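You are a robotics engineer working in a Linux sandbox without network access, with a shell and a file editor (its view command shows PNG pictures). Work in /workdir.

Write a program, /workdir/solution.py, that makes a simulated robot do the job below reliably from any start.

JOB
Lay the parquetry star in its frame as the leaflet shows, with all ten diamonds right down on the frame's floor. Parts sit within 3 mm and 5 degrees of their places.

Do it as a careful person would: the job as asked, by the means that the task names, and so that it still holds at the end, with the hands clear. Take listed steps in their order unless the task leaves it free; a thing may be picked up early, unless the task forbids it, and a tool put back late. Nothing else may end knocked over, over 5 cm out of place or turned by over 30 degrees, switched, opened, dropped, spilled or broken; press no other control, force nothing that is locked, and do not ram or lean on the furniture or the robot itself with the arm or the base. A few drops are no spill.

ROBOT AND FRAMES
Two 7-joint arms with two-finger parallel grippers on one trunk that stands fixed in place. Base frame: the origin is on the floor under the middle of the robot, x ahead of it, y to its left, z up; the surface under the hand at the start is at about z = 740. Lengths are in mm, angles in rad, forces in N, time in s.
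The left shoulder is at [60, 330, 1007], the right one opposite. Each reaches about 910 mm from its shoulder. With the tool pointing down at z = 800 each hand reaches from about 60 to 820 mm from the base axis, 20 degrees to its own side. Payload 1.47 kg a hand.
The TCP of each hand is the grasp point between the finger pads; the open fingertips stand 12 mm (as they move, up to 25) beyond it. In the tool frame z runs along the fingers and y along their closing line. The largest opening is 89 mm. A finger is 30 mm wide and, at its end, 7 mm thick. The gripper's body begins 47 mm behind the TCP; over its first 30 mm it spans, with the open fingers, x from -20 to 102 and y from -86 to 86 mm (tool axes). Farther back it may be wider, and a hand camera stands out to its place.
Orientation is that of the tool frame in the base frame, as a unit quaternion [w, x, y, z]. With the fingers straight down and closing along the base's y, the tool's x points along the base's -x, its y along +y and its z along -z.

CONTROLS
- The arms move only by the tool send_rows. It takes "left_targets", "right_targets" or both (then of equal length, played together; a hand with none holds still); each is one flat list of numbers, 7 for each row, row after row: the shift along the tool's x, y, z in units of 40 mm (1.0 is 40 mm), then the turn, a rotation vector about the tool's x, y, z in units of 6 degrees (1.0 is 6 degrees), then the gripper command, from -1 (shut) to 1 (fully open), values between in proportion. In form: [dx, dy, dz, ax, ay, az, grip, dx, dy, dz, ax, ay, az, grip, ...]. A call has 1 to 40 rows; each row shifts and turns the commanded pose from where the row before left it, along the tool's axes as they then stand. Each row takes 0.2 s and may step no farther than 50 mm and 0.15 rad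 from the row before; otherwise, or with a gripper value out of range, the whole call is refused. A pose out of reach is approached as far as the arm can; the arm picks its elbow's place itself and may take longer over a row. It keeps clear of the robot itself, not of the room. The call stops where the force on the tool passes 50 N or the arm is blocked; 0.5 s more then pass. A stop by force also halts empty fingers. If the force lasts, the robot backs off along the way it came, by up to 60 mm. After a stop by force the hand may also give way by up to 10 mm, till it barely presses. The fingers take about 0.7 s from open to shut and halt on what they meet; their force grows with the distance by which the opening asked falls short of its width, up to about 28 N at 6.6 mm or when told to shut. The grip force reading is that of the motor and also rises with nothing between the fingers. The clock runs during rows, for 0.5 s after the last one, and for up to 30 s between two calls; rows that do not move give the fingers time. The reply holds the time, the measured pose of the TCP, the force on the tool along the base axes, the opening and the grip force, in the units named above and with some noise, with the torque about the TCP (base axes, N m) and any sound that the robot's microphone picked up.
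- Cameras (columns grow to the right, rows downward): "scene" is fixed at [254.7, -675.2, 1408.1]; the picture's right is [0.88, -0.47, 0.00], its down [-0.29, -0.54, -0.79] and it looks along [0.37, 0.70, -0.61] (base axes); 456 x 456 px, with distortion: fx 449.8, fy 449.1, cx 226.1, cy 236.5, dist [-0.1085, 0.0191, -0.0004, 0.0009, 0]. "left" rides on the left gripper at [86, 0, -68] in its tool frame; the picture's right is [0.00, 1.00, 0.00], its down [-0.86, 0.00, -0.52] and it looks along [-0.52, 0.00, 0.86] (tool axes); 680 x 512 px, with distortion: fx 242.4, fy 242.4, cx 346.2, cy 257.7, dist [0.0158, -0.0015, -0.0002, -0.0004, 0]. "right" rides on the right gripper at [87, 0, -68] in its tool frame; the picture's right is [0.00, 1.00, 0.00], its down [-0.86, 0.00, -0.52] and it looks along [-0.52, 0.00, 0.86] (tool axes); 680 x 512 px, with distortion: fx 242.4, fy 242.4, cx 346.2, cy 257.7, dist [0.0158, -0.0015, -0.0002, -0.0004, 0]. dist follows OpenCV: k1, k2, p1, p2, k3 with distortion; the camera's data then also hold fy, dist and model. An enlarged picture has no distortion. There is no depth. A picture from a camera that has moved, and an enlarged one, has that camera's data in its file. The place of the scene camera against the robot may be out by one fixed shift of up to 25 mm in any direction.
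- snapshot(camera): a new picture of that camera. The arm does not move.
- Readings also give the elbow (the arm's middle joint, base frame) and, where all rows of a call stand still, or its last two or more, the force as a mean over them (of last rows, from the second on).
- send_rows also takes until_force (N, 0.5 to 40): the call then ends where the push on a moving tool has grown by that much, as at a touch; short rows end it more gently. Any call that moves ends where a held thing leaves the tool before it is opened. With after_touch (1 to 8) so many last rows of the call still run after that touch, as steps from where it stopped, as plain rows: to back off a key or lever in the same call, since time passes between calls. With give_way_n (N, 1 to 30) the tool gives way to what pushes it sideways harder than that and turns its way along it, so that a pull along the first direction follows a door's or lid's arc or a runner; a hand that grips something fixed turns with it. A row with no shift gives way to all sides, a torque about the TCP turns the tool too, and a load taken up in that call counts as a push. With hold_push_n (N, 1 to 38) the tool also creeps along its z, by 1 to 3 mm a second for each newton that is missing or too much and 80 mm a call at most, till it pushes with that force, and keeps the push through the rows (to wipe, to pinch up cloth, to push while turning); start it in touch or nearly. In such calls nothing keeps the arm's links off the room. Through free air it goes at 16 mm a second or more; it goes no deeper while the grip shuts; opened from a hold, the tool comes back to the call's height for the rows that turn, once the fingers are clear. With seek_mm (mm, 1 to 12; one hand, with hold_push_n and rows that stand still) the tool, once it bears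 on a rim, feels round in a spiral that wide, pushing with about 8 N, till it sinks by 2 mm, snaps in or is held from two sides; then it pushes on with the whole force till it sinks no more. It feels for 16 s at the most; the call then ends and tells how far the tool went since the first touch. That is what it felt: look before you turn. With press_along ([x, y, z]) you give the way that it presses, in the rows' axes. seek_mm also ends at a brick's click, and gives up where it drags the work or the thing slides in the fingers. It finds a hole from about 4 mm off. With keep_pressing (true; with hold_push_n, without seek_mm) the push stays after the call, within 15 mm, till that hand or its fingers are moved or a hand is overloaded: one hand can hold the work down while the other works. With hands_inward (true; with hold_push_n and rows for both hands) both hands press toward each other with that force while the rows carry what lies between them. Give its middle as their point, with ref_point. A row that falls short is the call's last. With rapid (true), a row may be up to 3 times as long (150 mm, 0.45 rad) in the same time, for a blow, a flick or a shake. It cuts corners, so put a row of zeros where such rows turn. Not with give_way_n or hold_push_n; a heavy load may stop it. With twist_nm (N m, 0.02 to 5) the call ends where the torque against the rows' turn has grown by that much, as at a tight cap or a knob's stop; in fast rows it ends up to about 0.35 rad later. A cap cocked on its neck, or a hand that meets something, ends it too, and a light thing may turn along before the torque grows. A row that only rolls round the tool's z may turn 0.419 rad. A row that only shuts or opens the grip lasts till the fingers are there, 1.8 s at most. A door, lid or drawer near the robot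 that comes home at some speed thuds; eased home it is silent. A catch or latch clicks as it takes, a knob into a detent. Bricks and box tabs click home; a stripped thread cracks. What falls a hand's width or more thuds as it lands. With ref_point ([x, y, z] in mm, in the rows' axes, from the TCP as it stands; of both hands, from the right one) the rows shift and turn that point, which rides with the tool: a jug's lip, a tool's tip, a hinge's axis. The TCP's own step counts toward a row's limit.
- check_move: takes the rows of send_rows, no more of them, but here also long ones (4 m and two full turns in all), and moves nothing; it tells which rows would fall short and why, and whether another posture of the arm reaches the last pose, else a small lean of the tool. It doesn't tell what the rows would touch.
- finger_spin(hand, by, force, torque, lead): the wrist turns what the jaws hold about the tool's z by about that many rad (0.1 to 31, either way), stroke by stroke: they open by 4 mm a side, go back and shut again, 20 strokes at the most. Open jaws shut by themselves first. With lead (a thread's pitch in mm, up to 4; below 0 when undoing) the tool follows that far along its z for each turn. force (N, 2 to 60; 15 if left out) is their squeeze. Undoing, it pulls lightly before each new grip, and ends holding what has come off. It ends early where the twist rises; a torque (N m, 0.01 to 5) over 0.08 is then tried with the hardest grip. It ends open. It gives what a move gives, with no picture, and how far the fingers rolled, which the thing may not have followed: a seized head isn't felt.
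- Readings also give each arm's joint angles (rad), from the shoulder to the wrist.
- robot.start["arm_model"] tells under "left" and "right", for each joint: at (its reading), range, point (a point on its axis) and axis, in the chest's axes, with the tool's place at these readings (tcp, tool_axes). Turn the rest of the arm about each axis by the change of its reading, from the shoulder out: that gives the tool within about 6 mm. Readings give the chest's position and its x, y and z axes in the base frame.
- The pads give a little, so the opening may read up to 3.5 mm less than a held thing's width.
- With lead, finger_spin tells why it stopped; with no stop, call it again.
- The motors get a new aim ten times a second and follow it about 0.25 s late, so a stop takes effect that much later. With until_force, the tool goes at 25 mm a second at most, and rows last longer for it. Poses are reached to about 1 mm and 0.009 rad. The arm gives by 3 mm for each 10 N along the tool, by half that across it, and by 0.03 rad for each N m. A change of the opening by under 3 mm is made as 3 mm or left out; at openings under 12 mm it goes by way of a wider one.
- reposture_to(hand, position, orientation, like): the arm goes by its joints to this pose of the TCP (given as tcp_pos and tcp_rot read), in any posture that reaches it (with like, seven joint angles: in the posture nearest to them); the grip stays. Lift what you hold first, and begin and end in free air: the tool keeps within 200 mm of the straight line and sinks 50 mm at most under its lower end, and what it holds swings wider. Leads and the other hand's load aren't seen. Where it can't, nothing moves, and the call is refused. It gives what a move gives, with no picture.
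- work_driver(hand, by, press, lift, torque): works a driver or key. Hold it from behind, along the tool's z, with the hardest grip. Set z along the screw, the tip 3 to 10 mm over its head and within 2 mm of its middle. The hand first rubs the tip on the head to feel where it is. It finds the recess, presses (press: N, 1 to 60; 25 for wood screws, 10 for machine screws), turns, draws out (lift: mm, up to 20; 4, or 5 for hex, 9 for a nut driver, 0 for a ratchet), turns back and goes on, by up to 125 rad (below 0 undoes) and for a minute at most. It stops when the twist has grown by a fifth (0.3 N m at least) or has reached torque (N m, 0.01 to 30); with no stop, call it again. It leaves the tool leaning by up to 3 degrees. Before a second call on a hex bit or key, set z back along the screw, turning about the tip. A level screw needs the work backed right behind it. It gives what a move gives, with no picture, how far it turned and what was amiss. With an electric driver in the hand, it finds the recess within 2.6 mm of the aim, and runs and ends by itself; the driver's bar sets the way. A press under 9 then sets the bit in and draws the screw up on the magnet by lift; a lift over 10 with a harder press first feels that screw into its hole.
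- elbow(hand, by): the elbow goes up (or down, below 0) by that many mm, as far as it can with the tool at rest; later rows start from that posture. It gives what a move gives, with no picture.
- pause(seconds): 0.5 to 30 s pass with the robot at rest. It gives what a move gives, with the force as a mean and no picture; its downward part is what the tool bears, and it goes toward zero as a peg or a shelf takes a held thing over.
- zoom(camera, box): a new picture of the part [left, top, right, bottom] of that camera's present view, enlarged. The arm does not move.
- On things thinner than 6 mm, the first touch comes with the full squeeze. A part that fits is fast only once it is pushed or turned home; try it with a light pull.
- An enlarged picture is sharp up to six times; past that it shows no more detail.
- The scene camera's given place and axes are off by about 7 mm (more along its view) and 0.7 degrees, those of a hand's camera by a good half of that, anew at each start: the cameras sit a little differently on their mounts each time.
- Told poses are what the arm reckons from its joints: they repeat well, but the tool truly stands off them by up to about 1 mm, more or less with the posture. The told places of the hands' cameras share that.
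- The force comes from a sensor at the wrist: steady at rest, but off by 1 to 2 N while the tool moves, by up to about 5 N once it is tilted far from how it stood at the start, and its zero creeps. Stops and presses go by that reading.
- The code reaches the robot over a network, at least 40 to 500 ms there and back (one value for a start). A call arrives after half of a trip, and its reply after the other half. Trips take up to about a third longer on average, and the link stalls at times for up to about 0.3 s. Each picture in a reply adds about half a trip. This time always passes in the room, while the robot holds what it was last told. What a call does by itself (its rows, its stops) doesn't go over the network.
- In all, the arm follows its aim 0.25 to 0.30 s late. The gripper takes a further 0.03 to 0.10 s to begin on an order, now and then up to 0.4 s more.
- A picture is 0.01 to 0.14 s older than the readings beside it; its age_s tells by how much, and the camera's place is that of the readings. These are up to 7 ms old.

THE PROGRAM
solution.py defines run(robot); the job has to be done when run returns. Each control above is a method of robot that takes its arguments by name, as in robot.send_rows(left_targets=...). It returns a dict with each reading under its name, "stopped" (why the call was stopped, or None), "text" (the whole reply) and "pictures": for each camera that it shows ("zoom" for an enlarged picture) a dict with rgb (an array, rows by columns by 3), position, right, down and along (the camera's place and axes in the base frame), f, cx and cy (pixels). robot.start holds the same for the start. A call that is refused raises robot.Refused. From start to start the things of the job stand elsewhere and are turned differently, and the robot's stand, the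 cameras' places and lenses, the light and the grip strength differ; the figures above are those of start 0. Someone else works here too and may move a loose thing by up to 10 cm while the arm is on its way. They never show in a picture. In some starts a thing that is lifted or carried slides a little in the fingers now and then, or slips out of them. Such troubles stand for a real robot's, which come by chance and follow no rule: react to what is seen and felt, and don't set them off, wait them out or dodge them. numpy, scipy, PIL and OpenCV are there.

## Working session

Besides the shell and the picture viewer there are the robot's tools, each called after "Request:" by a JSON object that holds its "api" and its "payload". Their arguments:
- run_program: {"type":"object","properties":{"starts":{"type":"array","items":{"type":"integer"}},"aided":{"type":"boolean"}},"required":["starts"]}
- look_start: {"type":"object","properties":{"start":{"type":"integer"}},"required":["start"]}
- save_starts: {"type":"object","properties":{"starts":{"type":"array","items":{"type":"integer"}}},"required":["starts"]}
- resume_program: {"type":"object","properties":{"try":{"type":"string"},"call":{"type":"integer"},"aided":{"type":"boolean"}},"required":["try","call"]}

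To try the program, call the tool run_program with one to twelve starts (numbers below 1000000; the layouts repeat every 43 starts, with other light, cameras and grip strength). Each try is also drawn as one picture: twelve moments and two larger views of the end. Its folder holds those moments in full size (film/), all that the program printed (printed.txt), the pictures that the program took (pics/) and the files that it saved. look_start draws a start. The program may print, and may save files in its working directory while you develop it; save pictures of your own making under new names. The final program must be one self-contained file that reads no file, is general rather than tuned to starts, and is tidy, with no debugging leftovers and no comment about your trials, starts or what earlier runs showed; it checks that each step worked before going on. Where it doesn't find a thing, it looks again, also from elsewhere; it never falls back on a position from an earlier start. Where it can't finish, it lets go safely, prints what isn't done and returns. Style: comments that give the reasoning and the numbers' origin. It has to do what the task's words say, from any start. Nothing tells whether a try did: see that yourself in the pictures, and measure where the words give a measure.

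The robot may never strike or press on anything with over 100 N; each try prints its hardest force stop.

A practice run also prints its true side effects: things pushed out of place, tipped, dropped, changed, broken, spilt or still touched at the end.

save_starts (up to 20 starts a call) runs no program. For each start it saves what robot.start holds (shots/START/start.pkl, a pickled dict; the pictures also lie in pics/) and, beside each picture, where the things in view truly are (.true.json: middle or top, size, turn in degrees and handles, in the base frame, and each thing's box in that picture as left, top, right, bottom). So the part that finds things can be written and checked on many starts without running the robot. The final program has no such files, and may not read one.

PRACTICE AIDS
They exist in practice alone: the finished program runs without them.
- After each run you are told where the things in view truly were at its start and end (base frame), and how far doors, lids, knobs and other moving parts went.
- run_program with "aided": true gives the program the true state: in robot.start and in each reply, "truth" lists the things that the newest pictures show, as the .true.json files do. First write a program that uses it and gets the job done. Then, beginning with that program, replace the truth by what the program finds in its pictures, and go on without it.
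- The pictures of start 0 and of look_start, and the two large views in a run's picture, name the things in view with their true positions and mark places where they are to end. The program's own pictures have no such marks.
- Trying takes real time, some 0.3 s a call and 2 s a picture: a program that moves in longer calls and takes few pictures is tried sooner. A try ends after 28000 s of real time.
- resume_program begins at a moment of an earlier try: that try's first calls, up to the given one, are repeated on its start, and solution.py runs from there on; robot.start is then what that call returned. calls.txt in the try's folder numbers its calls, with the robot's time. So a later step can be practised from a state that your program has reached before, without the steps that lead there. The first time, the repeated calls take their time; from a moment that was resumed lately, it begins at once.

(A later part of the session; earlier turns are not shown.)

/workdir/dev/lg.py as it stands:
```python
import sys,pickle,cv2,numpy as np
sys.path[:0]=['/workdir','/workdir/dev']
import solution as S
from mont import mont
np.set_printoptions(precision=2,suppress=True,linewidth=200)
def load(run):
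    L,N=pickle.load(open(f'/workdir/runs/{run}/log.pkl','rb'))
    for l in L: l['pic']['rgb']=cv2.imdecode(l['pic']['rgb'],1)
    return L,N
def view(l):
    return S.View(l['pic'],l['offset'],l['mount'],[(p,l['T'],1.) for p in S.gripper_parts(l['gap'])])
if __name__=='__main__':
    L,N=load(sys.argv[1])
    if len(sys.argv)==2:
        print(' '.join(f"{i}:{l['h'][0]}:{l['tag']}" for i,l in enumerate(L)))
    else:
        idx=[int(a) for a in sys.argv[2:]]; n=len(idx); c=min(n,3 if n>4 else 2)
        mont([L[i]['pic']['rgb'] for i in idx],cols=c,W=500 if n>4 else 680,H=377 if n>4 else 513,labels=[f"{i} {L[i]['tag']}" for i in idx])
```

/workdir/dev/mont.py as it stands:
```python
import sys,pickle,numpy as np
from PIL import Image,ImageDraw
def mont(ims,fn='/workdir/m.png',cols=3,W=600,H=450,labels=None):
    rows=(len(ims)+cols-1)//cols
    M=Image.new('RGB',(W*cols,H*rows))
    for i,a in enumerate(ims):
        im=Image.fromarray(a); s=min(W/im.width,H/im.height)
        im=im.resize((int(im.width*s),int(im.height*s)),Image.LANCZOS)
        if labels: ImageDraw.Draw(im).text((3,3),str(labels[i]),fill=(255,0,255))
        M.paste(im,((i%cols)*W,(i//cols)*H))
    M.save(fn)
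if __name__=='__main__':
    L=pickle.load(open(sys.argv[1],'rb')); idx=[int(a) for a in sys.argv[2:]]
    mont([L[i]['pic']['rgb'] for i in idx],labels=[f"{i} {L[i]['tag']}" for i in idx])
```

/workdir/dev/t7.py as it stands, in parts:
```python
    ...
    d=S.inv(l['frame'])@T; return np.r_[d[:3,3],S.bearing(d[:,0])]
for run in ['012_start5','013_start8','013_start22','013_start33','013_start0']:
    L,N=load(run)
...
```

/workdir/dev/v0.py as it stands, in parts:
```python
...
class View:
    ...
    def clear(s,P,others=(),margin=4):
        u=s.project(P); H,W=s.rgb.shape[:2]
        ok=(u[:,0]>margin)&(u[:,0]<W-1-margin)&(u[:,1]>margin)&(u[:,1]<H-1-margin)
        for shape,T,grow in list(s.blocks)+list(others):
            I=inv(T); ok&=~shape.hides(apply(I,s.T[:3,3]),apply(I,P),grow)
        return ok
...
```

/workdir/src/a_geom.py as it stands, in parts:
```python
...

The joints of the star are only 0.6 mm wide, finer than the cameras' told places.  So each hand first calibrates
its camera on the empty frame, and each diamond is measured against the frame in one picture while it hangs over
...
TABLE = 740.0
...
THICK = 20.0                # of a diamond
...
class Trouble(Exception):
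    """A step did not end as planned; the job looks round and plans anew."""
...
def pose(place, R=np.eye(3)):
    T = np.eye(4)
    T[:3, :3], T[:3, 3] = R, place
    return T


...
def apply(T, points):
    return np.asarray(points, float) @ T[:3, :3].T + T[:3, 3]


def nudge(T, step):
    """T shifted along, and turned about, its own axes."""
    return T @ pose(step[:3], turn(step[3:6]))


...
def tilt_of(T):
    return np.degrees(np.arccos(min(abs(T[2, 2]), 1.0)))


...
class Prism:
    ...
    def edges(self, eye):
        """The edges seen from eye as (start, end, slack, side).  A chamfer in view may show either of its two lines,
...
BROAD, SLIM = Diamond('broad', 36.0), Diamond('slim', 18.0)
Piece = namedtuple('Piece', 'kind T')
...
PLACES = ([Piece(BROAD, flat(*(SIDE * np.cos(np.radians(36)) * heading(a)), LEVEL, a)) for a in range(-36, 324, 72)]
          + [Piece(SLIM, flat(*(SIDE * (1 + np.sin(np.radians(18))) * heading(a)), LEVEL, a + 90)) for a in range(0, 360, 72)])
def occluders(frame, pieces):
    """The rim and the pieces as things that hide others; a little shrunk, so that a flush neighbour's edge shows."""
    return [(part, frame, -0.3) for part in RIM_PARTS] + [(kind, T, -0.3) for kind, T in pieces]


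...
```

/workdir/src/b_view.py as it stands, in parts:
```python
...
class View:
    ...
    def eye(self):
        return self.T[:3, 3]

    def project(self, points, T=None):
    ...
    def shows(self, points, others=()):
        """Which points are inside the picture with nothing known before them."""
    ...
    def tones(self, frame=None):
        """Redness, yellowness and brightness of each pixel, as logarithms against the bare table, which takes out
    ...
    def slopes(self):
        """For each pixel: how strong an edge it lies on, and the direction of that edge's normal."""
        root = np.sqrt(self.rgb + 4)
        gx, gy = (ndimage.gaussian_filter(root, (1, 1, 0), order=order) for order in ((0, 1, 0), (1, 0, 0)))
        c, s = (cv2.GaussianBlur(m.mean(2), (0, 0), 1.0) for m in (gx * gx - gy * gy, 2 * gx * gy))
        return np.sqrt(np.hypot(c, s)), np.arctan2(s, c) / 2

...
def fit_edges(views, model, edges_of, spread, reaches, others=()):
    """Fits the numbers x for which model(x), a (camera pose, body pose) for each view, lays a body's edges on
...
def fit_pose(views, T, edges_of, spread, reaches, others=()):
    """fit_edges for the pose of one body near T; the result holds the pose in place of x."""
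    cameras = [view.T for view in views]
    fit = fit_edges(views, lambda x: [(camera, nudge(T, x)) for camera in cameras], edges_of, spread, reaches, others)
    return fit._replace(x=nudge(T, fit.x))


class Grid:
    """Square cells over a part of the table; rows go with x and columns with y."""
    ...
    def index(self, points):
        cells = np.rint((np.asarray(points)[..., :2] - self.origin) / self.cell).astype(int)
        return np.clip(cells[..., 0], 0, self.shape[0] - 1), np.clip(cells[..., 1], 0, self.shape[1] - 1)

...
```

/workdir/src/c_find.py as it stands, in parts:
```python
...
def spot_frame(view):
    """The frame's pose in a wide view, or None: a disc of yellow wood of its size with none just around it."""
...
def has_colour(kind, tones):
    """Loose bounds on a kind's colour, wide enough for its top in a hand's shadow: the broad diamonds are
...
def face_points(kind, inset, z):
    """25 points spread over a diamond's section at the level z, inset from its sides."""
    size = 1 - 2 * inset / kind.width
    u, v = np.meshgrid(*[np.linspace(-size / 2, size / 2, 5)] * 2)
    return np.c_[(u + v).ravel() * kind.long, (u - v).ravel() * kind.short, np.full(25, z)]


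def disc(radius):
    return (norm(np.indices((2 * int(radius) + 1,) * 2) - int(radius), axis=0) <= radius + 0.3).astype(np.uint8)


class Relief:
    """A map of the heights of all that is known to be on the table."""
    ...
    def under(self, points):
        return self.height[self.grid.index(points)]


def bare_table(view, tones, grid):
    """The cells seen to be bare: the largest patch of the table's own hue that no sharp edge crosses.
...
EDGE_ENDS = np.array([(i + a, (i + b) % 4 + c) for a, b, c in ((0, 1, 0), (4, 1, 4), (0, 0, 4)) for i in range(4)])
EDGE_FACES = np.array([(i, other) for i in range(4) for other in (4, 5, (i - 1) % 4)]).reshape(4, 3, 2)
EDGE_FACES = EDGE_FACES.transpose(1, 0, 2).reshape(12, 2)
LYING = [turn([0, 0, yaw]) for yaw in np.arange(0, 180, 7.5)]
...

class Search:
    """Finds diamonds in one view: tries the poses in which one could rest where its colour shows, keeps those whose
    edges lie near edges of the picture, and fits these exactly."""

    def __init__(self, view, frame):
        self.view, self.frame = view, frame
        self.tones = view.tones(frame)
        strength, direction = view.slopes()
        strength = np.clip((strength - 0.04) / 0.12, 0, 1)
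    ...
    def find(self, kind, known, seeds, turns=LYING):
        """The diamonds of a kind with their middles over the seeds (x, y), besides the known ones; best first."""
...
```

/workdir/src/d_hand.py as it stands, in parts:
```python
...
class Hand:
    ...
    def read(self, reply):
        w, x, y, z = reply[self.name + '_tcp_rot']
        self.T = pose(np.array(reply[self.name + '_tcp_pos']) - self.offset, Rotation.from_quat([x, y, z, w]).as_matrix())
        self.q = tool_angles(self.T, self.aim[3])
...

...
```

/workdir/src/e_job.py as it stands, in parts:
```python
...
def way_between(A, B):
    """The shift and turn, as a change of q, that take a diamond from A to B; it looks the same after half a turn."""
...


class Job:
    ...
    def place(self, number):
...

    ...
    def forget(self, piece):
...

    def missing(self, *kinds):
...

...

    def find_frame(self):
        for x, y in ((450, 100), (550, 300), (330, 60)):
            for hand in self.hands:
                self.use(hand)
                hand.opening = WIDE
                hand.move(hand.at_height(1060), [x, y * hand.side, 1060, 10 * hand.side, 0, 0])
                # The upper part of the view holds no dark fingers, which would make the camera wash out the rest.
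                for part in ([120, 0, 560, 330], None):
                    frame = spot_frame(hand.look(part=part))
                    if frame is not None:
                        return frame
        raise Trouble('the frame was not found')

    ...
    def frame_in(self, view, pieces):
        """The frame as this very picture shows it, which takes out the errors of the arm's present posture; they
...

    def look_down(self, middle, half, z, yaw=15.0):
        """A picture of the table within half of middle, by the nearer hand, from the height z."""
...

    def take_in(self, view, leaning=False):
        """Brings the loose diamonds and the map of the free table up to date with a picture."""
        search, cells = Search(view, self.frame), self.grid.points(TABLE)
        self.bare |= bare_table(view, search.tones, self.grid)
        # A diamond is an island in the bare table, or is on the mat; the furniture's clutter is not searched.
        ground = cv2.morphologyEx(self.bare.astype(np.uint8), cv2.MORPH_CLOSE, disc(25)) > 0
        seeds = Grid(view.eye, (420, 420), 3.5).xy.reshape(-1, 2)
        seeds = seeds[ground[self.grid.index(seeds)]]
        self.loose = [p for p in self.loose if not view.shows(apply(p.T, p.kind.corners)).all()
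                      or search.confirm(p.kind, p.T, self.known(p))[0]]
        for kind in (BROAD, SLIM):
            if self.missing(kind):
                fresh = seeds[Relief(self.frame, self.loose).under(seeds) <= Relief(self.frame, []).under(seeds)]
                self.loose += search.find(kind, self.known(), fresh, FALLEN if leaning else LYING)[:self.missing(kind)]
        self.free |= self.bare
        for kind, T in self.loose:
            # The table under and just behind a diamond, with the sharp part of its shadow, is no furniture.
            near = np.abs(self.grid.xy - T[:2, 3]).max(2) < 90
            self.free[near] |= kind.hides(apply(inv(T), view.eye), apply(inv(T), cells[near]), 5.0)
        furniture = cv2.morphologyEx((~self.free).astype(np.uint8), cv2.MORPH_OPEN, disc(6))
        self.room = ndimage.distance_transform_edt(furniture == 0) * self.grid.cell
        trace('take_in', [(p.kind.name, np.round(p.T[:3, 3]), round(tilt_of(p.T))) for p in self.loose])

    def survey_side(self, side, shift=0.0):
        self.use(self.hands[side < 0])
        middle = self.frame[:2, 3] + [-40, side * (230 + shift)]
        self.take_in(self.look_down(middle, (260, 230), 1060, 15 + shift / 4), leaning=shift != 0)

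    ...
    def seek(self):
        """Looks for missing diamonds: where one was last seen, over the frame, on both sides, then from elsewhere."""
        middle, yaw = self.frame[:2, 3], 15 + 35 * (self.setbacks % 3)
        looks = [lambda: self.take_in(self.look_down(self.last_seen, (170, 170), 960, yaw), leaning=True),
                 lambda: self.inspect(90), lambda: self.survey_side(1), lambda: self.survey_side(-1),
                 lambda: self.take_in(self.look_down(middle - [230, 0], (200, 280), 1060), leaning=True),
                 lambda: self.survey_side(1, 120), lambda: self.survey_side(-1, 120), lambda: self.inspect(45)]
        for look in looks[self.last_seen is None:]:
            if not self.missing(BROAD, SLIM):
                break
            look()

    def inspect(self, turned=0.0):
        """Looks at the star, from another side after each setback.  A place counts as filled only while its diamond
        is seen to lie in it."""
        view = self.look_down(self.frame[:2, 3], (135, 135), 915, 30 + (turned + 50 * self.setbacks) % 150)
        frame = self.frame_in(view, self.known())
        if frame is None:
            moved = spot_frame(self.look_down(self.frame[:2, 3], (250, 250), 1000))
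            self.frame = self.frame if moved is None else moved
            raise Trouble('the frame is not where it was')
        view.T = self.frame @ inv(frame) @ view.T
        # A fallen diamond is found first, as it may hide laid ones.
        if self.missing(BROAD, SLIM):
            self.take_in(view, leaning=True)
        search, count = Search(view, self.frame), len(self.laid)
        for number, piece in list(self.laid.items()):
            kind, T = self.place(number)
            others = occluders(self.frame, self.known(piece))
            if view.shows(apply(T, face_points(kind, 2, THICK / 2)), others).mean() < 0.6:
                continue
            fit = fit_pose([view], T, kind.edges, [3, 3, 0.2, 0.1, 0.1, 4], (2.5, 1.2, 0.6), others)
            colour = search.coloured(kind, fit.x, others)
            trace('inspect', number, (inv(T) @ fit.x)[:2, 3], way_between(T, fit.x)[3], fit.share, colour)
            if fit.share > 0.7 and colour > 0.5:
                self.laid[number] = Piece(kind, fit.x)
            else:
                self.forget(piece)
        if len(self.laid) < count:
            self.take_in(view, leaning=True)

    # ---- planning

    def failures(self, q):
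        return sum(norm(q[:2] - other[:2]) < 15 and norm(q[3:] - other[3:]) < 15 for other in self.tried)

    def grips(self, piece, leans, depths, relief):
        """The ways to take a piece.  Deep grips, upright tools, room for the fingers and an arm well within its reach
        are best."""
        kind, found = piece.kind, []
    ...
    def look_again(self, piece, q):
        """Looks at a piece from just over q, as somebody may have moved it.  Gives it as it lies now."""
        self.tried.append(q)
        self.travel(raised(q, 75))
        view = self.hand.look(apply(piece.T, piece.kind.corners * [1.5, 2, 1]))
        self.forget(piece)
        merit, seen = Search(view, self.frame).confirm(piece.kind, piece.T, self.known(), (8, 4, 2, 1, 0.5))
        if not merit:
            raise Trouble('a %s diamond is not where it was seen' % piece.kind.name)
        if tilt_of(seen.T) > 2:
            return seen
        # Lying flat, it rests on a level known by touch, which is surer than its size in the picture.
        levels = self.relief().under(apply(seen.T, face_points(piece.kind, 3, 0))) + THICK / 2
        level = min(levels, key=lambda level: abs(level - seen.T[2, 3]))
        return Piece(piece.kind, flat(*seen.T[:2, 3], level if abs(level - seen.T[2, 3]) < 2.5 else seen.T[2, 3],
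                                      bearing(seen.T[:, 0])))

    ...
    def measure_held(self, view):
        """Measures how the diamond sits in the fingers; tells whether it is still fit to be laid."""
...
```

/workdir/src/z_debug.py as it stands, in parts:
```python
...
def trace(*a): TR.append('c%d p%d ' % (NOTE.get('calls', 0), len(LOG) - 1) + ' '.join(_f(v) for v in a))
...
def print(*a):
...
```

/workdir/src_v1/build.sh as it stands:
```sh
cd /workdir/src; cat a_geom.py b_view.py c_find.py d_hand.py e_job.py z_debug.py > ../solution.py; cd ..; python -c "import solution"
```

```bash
            trace('caught', hand.q - q)
            hand.move(over(-1, 0, HOVER), step=12.0)
        raise Trouble('the diamond does not go into its place')

    def press(self, piece, number):
        """Brings a diamond that lies in or nearly in its place home with the shut fingers, and checks by the height
        of their touch that it is down."""
        self.forget(piece)
        place = self.place(number)
        for cost, hand, q in self.presses(piece, self.relief())[:6]:
            if self.can_follow(hand, raised(q, 45), q):
                break
        else:
            raise Trouble('no fingertip gets at the %s diamond in the frame' % piece.kind.name)
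        level = q[2] + TOPS - apply(piece.T, [0, 0, THICK / 2])[2]
        way = way_between(piece.T, place.T)
        hand.opening = 0.0
        self.travel(raised(q, 45), step=25.0)
        hand.move(raised(q, 16), step=10.0)
        for radius in (1.5, 3.0, None):
            touched = hand.feel(level - 5, 5.0)
            left = hand.q[2] - level
            trace('press', number, touched, way[[0, 1, 3]], left)
            if not touched or radius is None or (left < 1.5 and not way.any()):
                break
            # One that is caught on an edge is also worked round a little, till it drops in.
            goal = hand.aim + way
            circle = [goal + np.r_[radius * heading(a), 0, 1.5 * radius * np.sin(np.radians(2 * a)), 0, 0]
                      for a in range(0, 360, 30) if left >= 1.5]
            hand.rub([goal] + circle + [goal] * 2, 1.5)
            way = np.zeros(6)
            hand.move(raised(hand.aim, 6))
        hand.move(raised(hand.aim, 45), step=15.0)
        if not touched or abs(left) > 1.5:
            raise Trouble('the %s diamond is not down on the floor of the frame' % piece.kind.name)
        self.laid[number] = place
        self.inspect()

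    def coax(self, piece, number):
        trace('coax', number, piece.T[:3, 3], tilt_of(piece.T), way_between(piece.T, self.place(number).T)[[0, 1, 3]])
        self.coaxed[number] += 1
        self.press(piece, number)

    def slide(self, piece, hand, q, end):
        """Draws a diamond over the table under the shut fingers."""
        self.use(hand)
        hand.opening = WIDE / 2
        moved = np.r_[self.look_again(piece, q).T[:2, 3] - piece.T[:2, 3], 0, 0, 0, 0]
        hand.opening = 0.0
        hand.move(raised(q + moved, 40), raised(q + moved, 12), step=12.0)
        if hand.feel(q[2] - 4):
            hand.rub([np.r_[(end + moved)[:2], hand.aim[2:]]], 4.0)
        hand.move(raised(hand.aim, 45), step=15.0)
        self.last_seen = hand.q[:2]

    # ---- choosing what to do

    def try_to_lay(self, pieces, number):
        plans = [plan for piece in pieces if piece.kind is PLACES[number].kind and tilt_of(piece.T) < 2
                 for plan in self.lay_plans(piece, number, self.relief(piece))]
        for cost, grip, q in sorted(plans, key=lambda plan: plan[0])[:8]:
            if self.can_follow(grip.hand, raised(grip.q, 75), grip.q, raised(q, HOVER), q):
                trace('lay', number, grip.hand.name, cost, grip.q, q)
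                self.pick(grip)
                self.lay(number, q)
                self.press(self.place(number), number)
                return True
        return False

    def try_to_fetch(self, pieces, number):
        """Brings one of the pieces to a handier spot on the table, with the tool leaning if need be."""
        grips = [grip for piece in pieces
                 for grip in self.grips(piece, (0, 6, -6, 12, -12, 18, -18, 24, -24), FETCH_DEPTHS, self.relief(piece))]
        for grip in sorted(grips, key=lambda grip: grip.cost)[:12]:
            if self.can_follow(grip.hand, raised(grip.q, 75), grip.q):
                trace('fetch', number, grip.hand.name, grip.cost, grip.q, tilt_of(grip.piece.T))
                self.pick(grip)
                self.set_down(number if grip.piece.kind is PLACES[number].kind else None)
                return True
        return False

    def try_to_slide(self, pieces):
        for piece in pieces:
            for cost, hand, q, end in self.slide_plans(piece, self.relief(piece)):
                if self.can_follow(hand, raised(q, 75), q, end):
                    trace('slide', hand.name, cost, q, end)
                    self.slide(piece, hand, q, end)
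                    return True
        return False

    def try_to_coax(self, pieces, numbers, distance, angle, attempts):
        for piece, number in product(pieces, numbers):
            if self.is_near(piece, number, distance, angle) and self.coaxed[number] < attempts:
                self.coax(piece, number)
                return True
        return False

    def advance(self):
        """Does the next thing towards the finished star; tells whether there was any."""
        strays = [p for p in self.loose
                  if FRAME.outside_by(apply(inv(self.frame), apply(p.T, face_points(p.kind, 3, 0))) * [1, 1, 0]).min() < 1e-6]
        # Laid diamonds are kept within 60 % of the 3 mm and 5 degrees allowed; the rest covers the measuring.
        for number, piece in self.laid.items():
            if not strays and not self.is_near(piece, number, 1.8, 3.0) and self.coaxed[number] < 3:
                self.coax(piece, number)
                return True
        empty = [number for number in range(10) if number not in self.laid]
        if not empty:
            return False
        number, kind = empty[0], PLACES[empty[0]].kind
        pieces = strays or [piece for piece in self.loose if piece.kind is kind]
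        if (self.try_to_coax([p for p in strays if tilt_of(p.T) < 15], [number], 8, 12, 2)
                or (len(strays) < 2 and self.try_to_lay(pieces, number))
                or self.try_to_fetch(pieces, number)
                or self.try_to_coax(strays, empty, 20, 30, 4)
                or self.try_to_slide(pieces)):
            return True
        for piece in pieces:
            self.forget(piece)
        self.tried = []
        raise Trouble('no %s diamond can be taken' % kind.name)

    def recover(self):
        """Gets the working hand up and empty from whatever went wrong, and looks at the star if it was near."""
        hand = self.hand
        if hand.q[2] < TOPS + 120:
            self.last_seen = hand.q[:2]
        if hand.q[2] < TOPS + 50:
            hand.move(hand.at_height(TOPS + 55), step=12.0)
        if hand.held:
            self.set_down()
        if self.room is not None and self.last_seen is not None and norm(self.last_seen - self.frame[:2, 3]) < 150:
            self.inspect()

    def work(self, refused):
        """Goes on until the star is done, or has not grown through 15 setbacks."""
        upset, most = False, 0
        for _ in range(150):
            try:
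                if upset:
                    self.recover()
                upset = False
                self.prepare()
                self.seek()
                if not self.advance():
                    return
            except (Trouble, refused) as trouble:
                print('Trying again:', trouble)
                upset, self.setbacks = True, self.setbacks + 1
                if self.setbacks >= 15:
                    return
            if len(self.laid) > most:
                most, self.setbacks, self.tried, self.coaxed = len(self.laid), 0, [], Counter()

    def leave(self, refused):
        """Puts down what is still held, takes the hands away, and says how the job stands."""
        for _ in range(3):
            try:
                if self.hand.held:
                    self.set_down()
                self.park()
                break
            except (Trouble, refused) as trouble:
                print('While leaving:', trouble)
        undone = [number + 1 for number in range(10) if number not in self.laid or not self.is_near(self.laid[number], number, 3, 5)]
        print('Not done: no diamond lies true in places %s.' % undone if undone else 'The star is laid.')


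def run(robot):
    job = Job(robot)
    NOTE['job'] = job
    job.work(robot.Refused)
    job.leave(robot.Refused)
E
python - <<'E'
def sub(path, old, new):
    s=open(path).read(); assert s.count(old)==1,(path,old,s.count(old)); open(path,'w').write(s.replace(old,new))
sub('/workdir/src/a_geom.py','from collections import Counter, namedtuple\n','from collections import Counter, namedtuple\nfrom itertools import product\n')
sub('/workdir/src/c_find.py','''LEANING = [turn([*(tilt * heading(way)), 0]) @ R for R in LYING for tilt, ways in ((10, 6), (20, 10), (31, 14))
           for way in np.arange(ways) * 360 / ways]''','''FALLEN = [turn([*(tilt * heading(way)), 0]) @ R for R in LYING
          for tilt, ways in ((0, 1), (9, 6), (19, 10), (30, 14), (42, 14)) for way in np.arange(ways) * 360 / ways]''')
E
cat > src/z_debug.py <<'E'


# ---- practice only
import pickle as _pk, sys as _sys, traceback as _tb, time as _time
LOG = []; NOTE = {}; TR = []
INJECT = 0.0
def _f(v):
    if isinstance(v, (float, np.floating)): return '%.2f' % v
    if isinstance(v, np.ndarray): return '[' + ' '.join('%.1f' % x for x in v.ravel()) + ']'
    if isinstance(v, (list, tuple)): return '(' + ' '.join(_f(x) for x in v) + ')'
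    return str(v)
def trace(*a): TR.append('c%d p%d ' % (NOTE.get('calls', 0), len(LOG) - 1) + ' '.join(_f(v) for v in a))
_look = Hand.look
_vinit = View.__init__
def _vi(self, picture, *a):
    _vinit(self, picture, *a); self._pic = picture
View.__init__ = _vi
def _lk(self, *a, **k):
    v = _look(self, *a, **k); p = dict(v._pic)
    p['rgb'] = cv2.imencode('.png', np.asarray(p['rgb']))[1]
    f = _sys._getframe(1); tag = f.f_code.co_name
    if tag == 'look_down': tag = _sys._getframe(2).f_code.co_name
    j = NOTE.get('job')
    LOG.append(dict(h=self.name, tag=tag, pic=p, offset=self.offset.copy(), mount=self.mount.copy(), T=self.T.copy(), q=self.q.copy(), gap=self.gap,
                    frame=j.frame, laid={n: p.T for n, p in j.laid.items()}, loose=[(k.name, T) for k, T in j.loose],
                    held=self.held and (self.held.kind.name, self.held.T), truth=NOTE.get('truth')))
    return v
Hand.look = _lk
class _Spy:
    def __init__(s, r): s._r = r; s.start = r.start; s.Refused = r.Refused
    def __getattr__(s, n):
        def call(**k):
            NOTE['calls'] = NOTE.get('calls', 0) + 1
            r = getattr(s._r, n)(**k)
            if r.get('truth'): NOTE['truth'] = r['truth']
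            NOTE['text'] = r['text']
            if r.get('stopped') and ('until_force' not in k or 'left the' in r['stopped']): trace('STOPPED', r['stopped'])
            if n == 'check_move' and 'fall short' in r['text']: trace('SHORT', r['text'][:200])
            if n == 'send_rows' and ('short' in r['text'] or 'reach' in r['text']): trace('TEXT', r['text'][:300].replace('\n', ' '))
            return r
        return call
_print = print
def print(*a):
    trace('PRINT', *a); _print(*a)
_lay = Job.lay
def _lay_inject(self, number, q):
    """Rehearses the recovery: opens the fingers at a random spot over the frame."""
    rng, hand = NOTE['rng'], self.hand
    if number not in NOTE['done'] and rng.random() < INJECT:
        NOTE['done'].add(number)
        mode = rng.choice(['near', 'near', 'low', 'far', 'far'])
        off, yaw, z = {'near': (rng.normal(0, 2, 2), rng.normal(0, 1.5), HOVER), 'low': (-3 * (self.frame[:3, :3] @ self.way_in(number))[:2] + rng.normal(0, .5, 2), 0, rng.uniform(22, 28)),
                       'far': (heading(rng.uniform(90, 270)) * rng.uniform(5, 70), rng.normal(0, 15), HOVER)}[mode]
        p = q + np.r_[off, z, yaw, 0, 0]
        if hand.angles_for(tool_pose(p)) is not None:
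            self.travel(np.r_[p[:2], max(hand.aim[2], q[2] + HOVER), p[3:]], step=25.0); hand.move(p)
            trace('INJECT', number, mode, off, yaw, z)
            held, hand.held = hand.held, None
            hand.grip(held.kind.width + 6); hand.move(raised(hand.aim, 25)); hand.held = held; hand.grip(0.0)
    NOTE['done'].add(number)
    return _lay(self, number, q)
Job.lay = _lay_inject
_run = run
def run(robot):
    t0 = _time.process_time()
    NOTE.update(rng=np.random.default_rng(int(np.asarray(robot.start['pictures']['scene']['rgb']).sum())), done=set())
    try:
        _run(_Spy(robot))
    except Exception:
        print(_tb.format_exc())
    j = NOTE.pop('job'); NOTE.update(frame=j.frame, free=j.free, bare=j.bare)
    trace('cpu', _time.process_time() - t0)
    open('trace.txt', 'w').write('\n'.join(TR) + '\n')
    _pk.dump((LOG, NOTE), open('log.pkl', 'wb'))
E
sh src/build.sh; python -m pyflakes solution.py 2>&1 | head
```

```text
python3.13: No module named pyflakes
```

```bash
cd /workdir/dev; cat > th.py <<'E'
from lg import *
K={'broad':S.BROAD,'slim':S.SLIM}
class H: pass
for run in sys.argv[1:]:
  L,N=load(run)
  for i,l in enumerate(L):
    if l['tag']=='lay':
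        j=S.Job.__new__(S.Job); j.hand=H(); j.hand.T=l['T']; j.hand.gap=l['gap']; j.hand.held=S.Piece(K[l['held'][0]],l['held'][1])
        S.TR.clear(); r=j.measure_held(view(l)); print(i,l['held'][0],r,' | '.join(t[12:] for t in S.TR))
E
python th.py 012_start5 013_start0
cat > t8.py <<'E'
from lg import *
import time
K={'broad':S.BROAD,'slim':S.SLIM}
L,N=load('013_start0')
for i in (28,29):
    l=L[i]; v=view(l); fr=l['frame']
    known=[S.Piece(S.PLACES[n].kind,fr@S.PLACES[n].T) for n in l['laid']]
    seeds=S.Grid(fr[:2,3],(150,150),3.5).xy.reshape(-1,2)
    S.TR.clear(); t=time.time(); r=S.Search(v,fr).find(S.BROAD,known,seeds,S.FALLEN); print(time.time()-t,[(p.T[:3,3],S.tilt_of(p.T)) for p in r]); print('\n'.join(S.TR[:14]),len(S.TR))
# calibration with the new edges
for run in ['012_start5','013_start8','013_start22','013_start33','013_start0']:
    L,N=load(run); c=[i for i,l in enumerate(L) if l['tag']=='calibrate']
    f=[l for l in L if l['tag']=='find_frame'][-1]; fr=S.spot_frame(view(f)); print(run,(fr-L[c[0]]['frame'])[:2,3])
    for k in (0,3):
        views=[view(L[i]) for i in c[k:k+3]]; F=L[c[k]]['frame']
        model=lambda x:[(S.nudge(v.told,x[:6]),S.nudge(F,[x[6],x[7],0,0,0,x[8]])) for v in views]
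        fit=S.fit_edges(views,model,S.frame_edges,[4,4,7,.4,.4,.4,15,15,2],(12,8,4,2,1,.5,.4))
        print('   ',fit.x[:6]-L[c[k+2]+1]['mount'],fit.share)
E
python t8.py
```

```text
10 broad True [-0.4 -0.4 0.4 -0.3 0.8 -0.4] 1.00 4 | [-0.2 -0.2 0.3 -0.0 0.1 -0.7] 1.00 4
16 broad True [-0.0 -1.1 -0.8 0.3 2.0 0.3] 1.00 3 | [-0.5 -0.9 0.3 0.0 0.1 0.6] 0.96 4
19 broad True [1.8 -1.2 -0.6 0.1 1.6 0.5] 1.00 3 | [1.3 -1.0 0.3 -0.0 0.1 0.7] 1.00 3
22 broad True [-0.0 0.1 -0.7 0.0 1.8 0.2] 1.00 3 | [-0.7 0.3 0.5 0.0 0.2 0.7] 0.98 3
25 broad True [0.4 -1.2 -0.6 0.3 1.8 0.1] 1.00 3 | [-0.0 -1.1 0.4 0.0 0.2 0.8] 1.00 3
28 slim True [-2.5 -2.4 0.6 0.2 -0.9 -0.1] 1.00 4 | [-2.3 -2.4 0.2 0.0 -0.0 0.0] 1.00 4
32 slim True [-0.1 0.1 2.4 0.0 -0.6 0.1] 1.00 4 | [-0.0 0.1 2.3 0.0 -0.1 0.2] 1.00 4
34 slim True [0.6 0.0 0.5 0.1 -0.6 -0.6] 1.00 4 | [0.7 0.1 0.1 0.0 -0.0 -0.5] 1.00 4
37 slim True [-0.1 -0.9 3.1 0.1 -1.5 -0.0] 1.00 4 | [-0.1 -1.1 2.9 0.0 -0.1 0.4] 1.00 4
39 slim True [-0.1 -1.1 -0.1 -0.0 -1.0 -0.1] 1.00 4 | [-0.1 -1.0 -0.2 0.0 -0.1 -0.3] 1.00 4
42 slim True [-0.2 -0.3 0.6 0.4 -0.9 -0.4] 0.98 4 | [-0.2 -0.2 0.2 0.0 -0.0 -0.4] 1.00 4
45 slim True [-0.8 0.5 0.6 0.2 -0.8 -0.2] 1.00 4 | [-0.7 0.5 0.2 0.0 -0.0 -0.2] 1.00 4
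10 broad True [-1.0 0.1 -0.1 -0.2 1.4 -0.7] 1.00 4 | [-1.2 0.0 0.4 -0.0 0.2 -1.0] 1.00 4
13 broad True [-1.1 0.8 -0.4 0.1 1.9 0.5] 1.00 4 | [-1.4 0.8 0.5 -0.0 0.1 1.0] 1.00 4
16 broad True [-0.4 -0.2 3.5 0.2 1.0 0.3] 1.00 3 | [-0.4 -0.3 3.8 0.0 0.1 0.6] 1.00 3
18 broad True [-0.6 -0.4 -0.1 0.1 1.9 0.8] 1.00 4 | [-0.3 -0.6 0.3 -0.0 0.1 1.4] 1.00 4
23 broad True [-1.1 0.5 -0.7 0.1 1.7 0.4] 0.99 4 | [-1.0 0.3 -0.2 -0.0 -0.0 1.0] 0.99 4
27 broad True [-1.6 0.4 -0.3 0.1 2.4 0.2] 0.92 4 | [-1.5 0.2 0.2 0.0 0.1 1.3] 0.98 4
5.414323329925537 [(array([588.27, -50.46, 782.39]), np.float64(16.43993181189279)), (array([620.87, -12.57, 769.19]), np.float64(1.6096319273722814)), (array([654.51, -26.74, 794.64]), np.float64(36.37769460898671)), (array([622.49, -90.41, 763.57]), np.float64(8.422081886344998))]
c0 p-1 confirm broad [588.3 -50.5 782.4] 16.44 0.99 4 0.90 1.00
c0 p-1 confirm broad [622.6 -90.5 763.4] 8.60 0.83 3 0.70 1.00
c0 p-1 confirm broad [623.2 -90.9 762.0] 0.05 0.81 4 0.70 1.00
c0 p-1 confirm broad [620.5 -88.6 769.3] 6.77 0.95 4 0.68 1.00
c0 p-1 confirm broad [622.6 -90.5 763.3] 8.03 0.84 3 0.71 1.00
c0 p-1 confirm broad [622.5 -90.4 763.6] 8.42 0.91 4 0.70 1.00
c0 p-1 confirm broad [620.3 -88.5 769.6] 8.61 0.83 3 0.69 1.00
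c0 p-1 confirm broad [613.6 -12.9 779.9] 9.86 0.92 4 0.77 1.00
c0 p-1 confirm broad [623.8 -90.4 761.9] 0.05 0.85 4 0.70 1.00
c0 p-1 confirm broad [619.3 -86.8 773.5] 14.30 0.75 4 0.66 1.00
c0 p-1 confirm broad [620.4 -87.5 771.3] 16.64 0.81 4 0.61 1.00
c0 p-1 confirm broad [614.6 -85.9 780.5] 0.05 0.85 3 0.63 1.00
c0 p-1 confirm broad [612.3 -85.0 784.6] 9.80 0.82 4 0.59 1.00
c0 p-1 confirm broad [613.1 -87.9 784.4] 8.16 0.74 4 0.59 0.92 45
4.476736068725586 [(array([587.54, -50.65, 783.93]), np.float64(16.900337825606663)), (array([620.68, -12.63, 769.16]), np.float64(1.0667281725362838)), (array([621.75, -90.1 , 764.87]), np.float64(8.908068035710793)), (array([654.29, -26.92, 794.96]), np.float64(36.267629234811444))]
c0 p-1 confirm broad [586.5 -49.5 786.8] 12.80 0.96 4 0.83 1.00
c0 p-1 confirm broad [590.5 -48.7 780.7] 0.03 0.79 4 0.77 1.00
c0 p-1 confirm broad [587.5 -50.6 783.9] 16.90 0.98 4 0.89 1.00
c0 p-1 confirm broad [621.4 -89.8 765.8] 8.28 0.97 3 0.72 1.00
c0 p-1 confirm broad [621.0 -89.5 766.8] 9.33 0.99 3 0.71 1.00
c0 p-1 confirm broad [618.2 -88.8 769.8] 11.93 0.84 4 0.62 1.00
c0 p-1 confirm broad [621.7 -90.1 764.9] 8.91 0.99 3 0.72 1.00
c0 p-1 confirm broad [622.9 -90.9 762.1] 0.05 0.90 4 0.72 1.00
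c0 p-1 confirm broad [620.1 -88.6 769.5] 6.61 0.98 4 0.68 1.00
c0 p-1 confirm broad [613.2 -13.1 780.3] 9.20 0.93 4 0.74 1.00
c0 p-1 confirm broad [619.4 -87.2 772.7] 15.26 0.77 4 0.64 1.00
c0 p-1 confirm broad [613.4 -13.1 780.0] 8.80 0.93 4 0.73 1.00
c0 p-1 confirm broad [620.6 -12.7 769.4] 1.71 0.99 4 0.84 1.00
c0 p-1 confirm broad [607.0 -11.2 800.3] 43.30 0.88 4 0.64 1.00 45
012_start5 [-0.06  0.03]
    [ 0.    0.01  0.    0.    0.   -0.01] 0.9972222222222222
    [ 0.    0.02  0.01  0.   -0.    0.02] 0.9986111111111112
013_start8 [-0.16  0.11]
    [ 0.01  0.01  0.01  0.    0.   -0.01] 0.9868055555555555
    [-0.  0.  0.  0.  0. -0.] 0.9992424242424243
013_start22 [-0.13  0.07]
    [-0.01  0.    0.    0.    0.   -0.  ] 0.9868055555555555
    [ 0.06  0.05  0.05  0.   -0.03  0.09] 0.9890277777777778
013_start33 [-0.27  0.14]
    [ 0.    0.01  0.    0.    0.   -0.01] 0.99375
    [-0.    0.01  0.01  0.   -0.    0.01] 0.9764297385620915
013_start0 [-0.12  0.09]
    [-0.    0.03  0.02  0.    0.01 -0.02] 0.9375
    [ 0.01  0.01  0.01  0.   -0.01  0.02] 0.9912280701754386
```

```bash
cd /workdir; python - <<'E'
def sub(path, old, new):
    s=open(path).read(); assert s.count(old)==1,(path,old,s.count(old)); open(path,'w').write(s.replace(old,new))
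f='src/c_find.py'
s=open(f).read()
i=s.index('class Search:')
s=s[:i]+'''class Clues:
    """What one view tells about a diamond in a given pose: whether its edges and its colour are there."""

    def __init__(self, view, frame):
        self.view, self.tones = view, view.tones(frame)
        strength, direction = view.slopes()
        strength = np.clip((strength - 0.04) / 0.12, 0, 1)
        # One map for each 15 degrees of direction, widened by the 2 to 3 mm that a guessed pose may be off.
        scale = view.f[0] / (view.eye[2] - TABLE)
        self.maps = np.array([cv2.GaussianBlur(cv2.dilate(
            (strength * np.maximum(np.cos(2 * (direction - np.radians(15 * k))), 0) ** 4).astype(np.float32),
            disc(1.2 * scale)), (0, 0), 1.2 * scale) for k in range(12)])

    def pixels(self, u):
        size = self.maps.shape[1:]
        return np.clip(u[..., 1].astype(int), 0, size[0] - 1), np.clip(u[..., 0].astype(int), 0, size[1] - 1)

    def support(self, kind, places, R):
        """For a diamond turned by R at each of the places: the share of its edges' length that lies on edges."""
        corners = self.view.project(places[:, None] + kind.corners @ R.T)
        front = (self.view.eye - places) @ R @ kind.normals.T > kind.levels
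        a, b = corners[:, EDGE_ENDS[:, 0]], corners[:, EDGE_ENDS[:, 1]]
        weight = norm(b - a, axis=2) * front[:, EDGE_FACES].any(2)
        k = np.rint(np.degrees(np.arctan2((b - a)[..., 0], (a - b)[..., 1])) / 15).astype(int) % 12
        found = sum(self.maps[(k, *self.pixels(a + t * (b - a) + 0.5))] for t in (0.15, 0.5, 0.85)) / 3
        sides = (found * (weight > 0))[:, :8].reshape(-1, 2, 4).max(1)
        return (sides.mean(1) + sides.min(1) + (found * weight).sum(1) / weight.sum(1)) / 3

    def promising(self, kind, points):
        """Which points show amid the kind's colour."""
        colour = cv2.blur(has_colour(kind, self.tones).astype(np.float32), (5, 5)) > 0.7
        return self.view.shows(points) & colour[self.pixels(self.view.project(points))]

    def coloured(self, kind, T, others):
        """The share of the top face that has the kind's colour."""
        points = apply(T, face_points(kind, 4, THICK / 2))
        points = points[self.view.shows(points, others)]
        return has_colour(kind, self.tones[self.pixels(self.view.project(points))]).mean() if len(points) > 5 else 0.0


class Search:
    """Finds diamonds in one or two views: guesses the poses in which one could rest where its colour shows, keeps
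    those whose edges lie near edges of the pictures, and fits these exactly."""

    def __init__(self, views, frame):
        self.views, self.frame = views, frame
        self.clues = [Clues(view, frame) for view in views]

    def support(self, kind, places, R):
        return np.mean([clues.support(kind, places, R) for clues in self.clues], 0)

    def coloured(self, kind, T, others):
        return max(clues.coloured(kind, T, others) for clues in self.clues)

    def confirm(self, kind, T, known, lean=0.3, reaches=(4, 2, 1, 0.5)):
        """Fits a diamond near T, whose tilt may be out by lean.  Gives the merit of the fit, which is 1 at best and 0
        where there is no such diamond, and the piece."""
        others = occluders(self.frame, known)
        fit = fit_pose(self.views, T, kind.edges, [5, 5, 1 + lean, lean, lean, 6], reaches, others)
        support = self.support(kind, fit.x[None, :3, 3], fit.x[:3, :3])[0]
        colour = self.coloured(kind, fit.x, others)
        # It can neither float nor be sunk in another thing; one far view gives its height to about 5 mm.
        foot = apply(fit.x, face_points(kind, 3, -THICK / 2))
        afloat = (foot[:, 2] - Relief(self.frame, known).under(foot)).min()
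        trace('confirm', kind.name, fit.x[:3, 3], tilt_of(fit.x), fit.share, fit.sides, support, colour, afloat)
        real = fit.share > 0.8 and fit.sides >= 3 and support > 0.65 and colour > 0.6 and -6 < afloat < 9
        return real * (fit.share + support) / 2, Piece(kind, fit.x)

    def find(self, kind, known, seeds, turns):
        """The diamonds of a kind with their middles over the seeds (x, y), besides the known ones; best first."""
        relief = Relief(self.frame, known)
        seeds = np.c_[seeds, relief.under(seeds) + THICK]
        seeds = seeds[np.any([clues.promising(kind, seeds) for clues in self.clues], 0)]
        guesses = []
        for R in turns if len(seeds) else []:
            foot = face_points(kind, 3, -THICK / 2) @ R.T
            places = np.c_[seeds[:, :2], (relief.under(seeds[:, None] + foot) - foot[:, 2]).max(1)]
            score = self.support(kind, places, R)
            guesses += [(score[i], pose(places[i], R)) for i in np.argsort(-score)[:40] if score[i] > 0.45]
        # A few guesses are fitted at each spot, until one is beyond doubt; the best fit there stands.
        found, tried, patience = [], [], 2 if turns is LYING else 6
        for score, T in sorted(guesses, key=lambda guess: -guess[0]):
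            rival = max((merit for merit, p in found if norm(T[:3, 3] - p.T[:3, 3]) < 20), default=0)
            if rival > 0.93 or sum(norm(T[:3, 3] - place) < 12 for place in tried) >= patience:
                continue
            elsewhere = [(merit, p) for merit, p in found if norm(T[:3, 3] - p.T[:3, 3]) >= 20]
            merit, piece = self.confirm(kind, T, known + [p for _, p in elsewhere], 0.3 + 0.4 * tilt_of(T))
            if merit > rival:
                found = elsewhere + [(merit, piece)]
            tried.append(T[:3, 3])
            if len(tried) > 2 * len(found) + 6 * patience:
                break
        return [piece for merit, piece in sorted(found, key=lambda f: -f[0])]
'''
open(f,'w').write(s)
e='src/e_job.py'
s=open(e).read()
i=s.index('    def take_in('); j=s.index('        self.free |= self.bare\n')
s=s[:i]+'''    def pick_out(self, search, seeds, turns):
        """Brings the loose diamonds up to date with what a search sees over the seeds."""
        self.loose = [p for p in self.loose if norm(seeds - p.T[:2, 3], axis=1).min(initial=np.inf) > 5
                      or not search.views[0].shows(apply(p.T, p.kind.corners)).all()
                      or search.confirm(p.kind, p.T, self.known(p))[0]]
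        for kind in (BROAD, SLIM):
            if self.missing(kind):
                self.loose += search.find(kind, self.known(), seeds, turns)[:self.missing(kind)]
        trace('loose', [(p.kind.name, np.round(p.T[:3, 3]), round(tilt_of(p.T))) for p in self.loose])

    def take_in(self, view, turns=LYING):
        """Brings the diamonds round the frame and the map of the free table up to date with a picture."""
        search, cells = Search([view], self.frame), self.grid.points(TABLE)
        self.bare |= bare_table(view, search.clues[0].tones, self.grid)
        # A diamond is an island in the bare table, or is on the mat; the furniture's clutter is not searched.
        ground = cv2.morphologyEx(self.bare.astype(np.uint8), cv2.MORPH_CLOSE, disc(25)) > 0
        seeds = Grid(view.eye, (420, 420), 3.5).xy.reshape(-1, 2)
        self.pick_out(search, seeds[ground[self.grid.index(seeds)] & (norm(seeds - self.frame[:2, 3], axis=1) > 115)], turns)
'''+s[j:]
s=s.replace('''        trace('take_in', [(p.kind.name, np.round(p.T[:3, 3]), round(tilt_of(p.T))) for p in self.loose])\n''','')
s=s.replace("1060, 15 + shift / 4), leaning=shift != 0)","1060, 15 + shift / 4), FALLEN if shift else LYING)")
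s=s.replace("960, yaw), leaning=True)","960, yaw), FALLEN)").replace("(200, 280), 1060), leaning=True)","(200, 280), 1060), FALLEN)")
i=s.index('    def inspect('); j=s.index('    # ---- planning')
s=s[:i]+'''    def look_at_star(self, yaw):
        """A picture of the frame, with its camera put where the frame shows it to be."""
        view = self.look_down(self.frame[:2, 3], (135, 135), 915, yaw)
        frame = self.frame_in(view, self.known())
        if frame is None:
            moved = spot_frame(self.look_down(self.frame[:2, 3], (250, 250), 1000))
            self.frame = self.frame if moved is None else moved
            raise Trouble('the frame is not where it was')
        view.T = self.frame @ inv(frame) @ view.T
        return view

    def inspect(self, turned=0.0):
        """Looks at the star, from another side after each setback.  A place counts as filled only while its diamond
        is seen to lie in it.  Where something is amiss, a second view tells heights and tilts."""
        yaw = 25 + (turned + 25 * self.setbacks) % 75
        views = [self.look_at_star(yaw)]
        if not self.missing(BROAD, SLIM) and not self.check_laid(Search(views, self.frame)):
            return
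        search = Search(views + [self.look_at_star(yaw + 110)], self.frame)
        seeds = Grid(self.frame[:2, 3], (130, 130), 3.0).xy.reshape(-1, 2)
        # A fallen diamond is found first, as it may hide laid ones.
        self.pick_out(search, seeds, FALLEN)
        for piece in self.check_laid(search):
            self.forget(piece)
            self.pick_out(search, seeds, FALLEN)

    def check_laid(self, search):
        """Notes where the laid diamonds lie now, and gives those that are not in their places."""
        gone = []
        for number, piece in list(self.laid.items()):
            kind, T = self.place(number)
            others = occluders(self.frame, self.known(piece))
            if any(view.shows(apply(T, face_points(kind, 2, THICK / 2)), others).mean() < 0.6 for view in search.views):
                continue
            fit = fit_pose(search.views, T, kind.edges, [3, 3, 0.2, 0.1, 0.1, 4], (2.5, 1.2, 0.6), others)
            colour = search.coloured(kind, fit.x, others)
            trace('inspect', number, (inv(T) @ fit.x)[:2, 3], way_between(T, fit.x)[3], fit.share, colour)
            if fit.share > 0.7 and colour > 0.5:
                self.laid[number] = Piece(kind, fit.x)
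            else:
                gone.append(piece)
        return gone

'''+s[j:]
s=s.replace("Search(view, self.frame).confirm(piece.kind, piece.T, self.known(), (8, 4, 2, 1, 0.5))","Search([view], self.frame).confirm(piece.kind, piece.T, self.known(), 0.3 + 0.1 * tilt_of(piece.T),\n                                                         (8, 4, 2, 1, 0.5))")
s=s.replace("lambda: self.inspect(90)","lambda: self.inspect(25)").replace("lambda: self.inspect(45)","lambda: self.inspect(50)")
open(e,'w').write(s)
sub('src/z_debug.py',"if tag == 'look_down': tag = _sys._getframe(2).f_code.co_name","if tag == 'look_down': tag = _sys._getframe(2).f_code.co_name.replace('look_at_star', 'inspect')")
sub('src/z_debug.py','INJECT = 0.0','INJECT = 0.6')
E
sh src/build.sh; cd dev; cat > t9.py <<'E'
# replay the surveys of old runs through the new take_in
from lg import *
import time
for run in ['012_start5','013_start8','013_start22','013_start33','013_start0']:
    L,N=load(run); j=S.Job.__new__(S.Job); idx=[i for i,l in enumerate(L) if l['tag']=='survey_side'][:2]
    j.frame=L[idx[0]]['frame']; j.laid={}; j.loose=[]; j.grid=S.Relief(j.frame,[]).grid
    j.bare=np.abs(S.apply(S.inv(j.frame),j.grid.points(S.RIM))[...,:2]).max(2)<S.MAT_HALF+4; j.free=j.bare.copy()
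    t=time.time(); S.TR.clear()
    for i in idx: j.take_in(view(L[i]))
    old=L[idx[1]+1]['loose']
    print(run,len(j.loose),len(old),round(time.time()-t,1),[round(min(np.linalg.norm(p.T[:3,3]-T[:3,3]) for k,T in old),1) for p in j.loose],sum('confirm' in t for t in S.TR))
E
python t9.py
```

```text
012_start5 10 10 5.5 [np.float64(0.0), np.float64(0.0), np.float64(0.0), np.float64(0.0), np.float64(0.0), np.float64(0.0), np.float64(0.0), np.float64(0.0), np.float64(0.0), np.float64(0.0)] 27
013_start8 10 10 5.1 [np.float64(0.0), np.float64(0.0), np.float64(0.0), np.float64(0.0), np.float64(0.0), np.float64(0.0), np.float64(0.0), np.float64(0.0), np.float64(0.1), np.float64(0.0)] 34
013_start22 10 10 3.9 [np.float64(0.0), np.float64(0.0), np.float64(0.0), np.float64(0.0), np.float64(0.0), np.float64(0.0), np.float64(0.0), np.float64(0.0), np.float64(0.0), np.float64(0.0)] 34
013_start33 10 10 4.1 [np.float64(0.0), np.float64(0.0), np.float64(0.0), np.float64(0.0), np.float64(0.0), np.float64(0.0), np.float64(0.0), np.float64(0.0), np.float64(0.0), np.float64(0.0)] 37
013_start0 10 10 4.7 [np.float64(0.0), np.float64(0.0), np.float64(0.0), np.float64(0.0), np.float64(0.0), np.float64(0.0), np.float64(0.0), np.float64(0.0), np.float64(0.0), np.float64(0.0)] 35
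```

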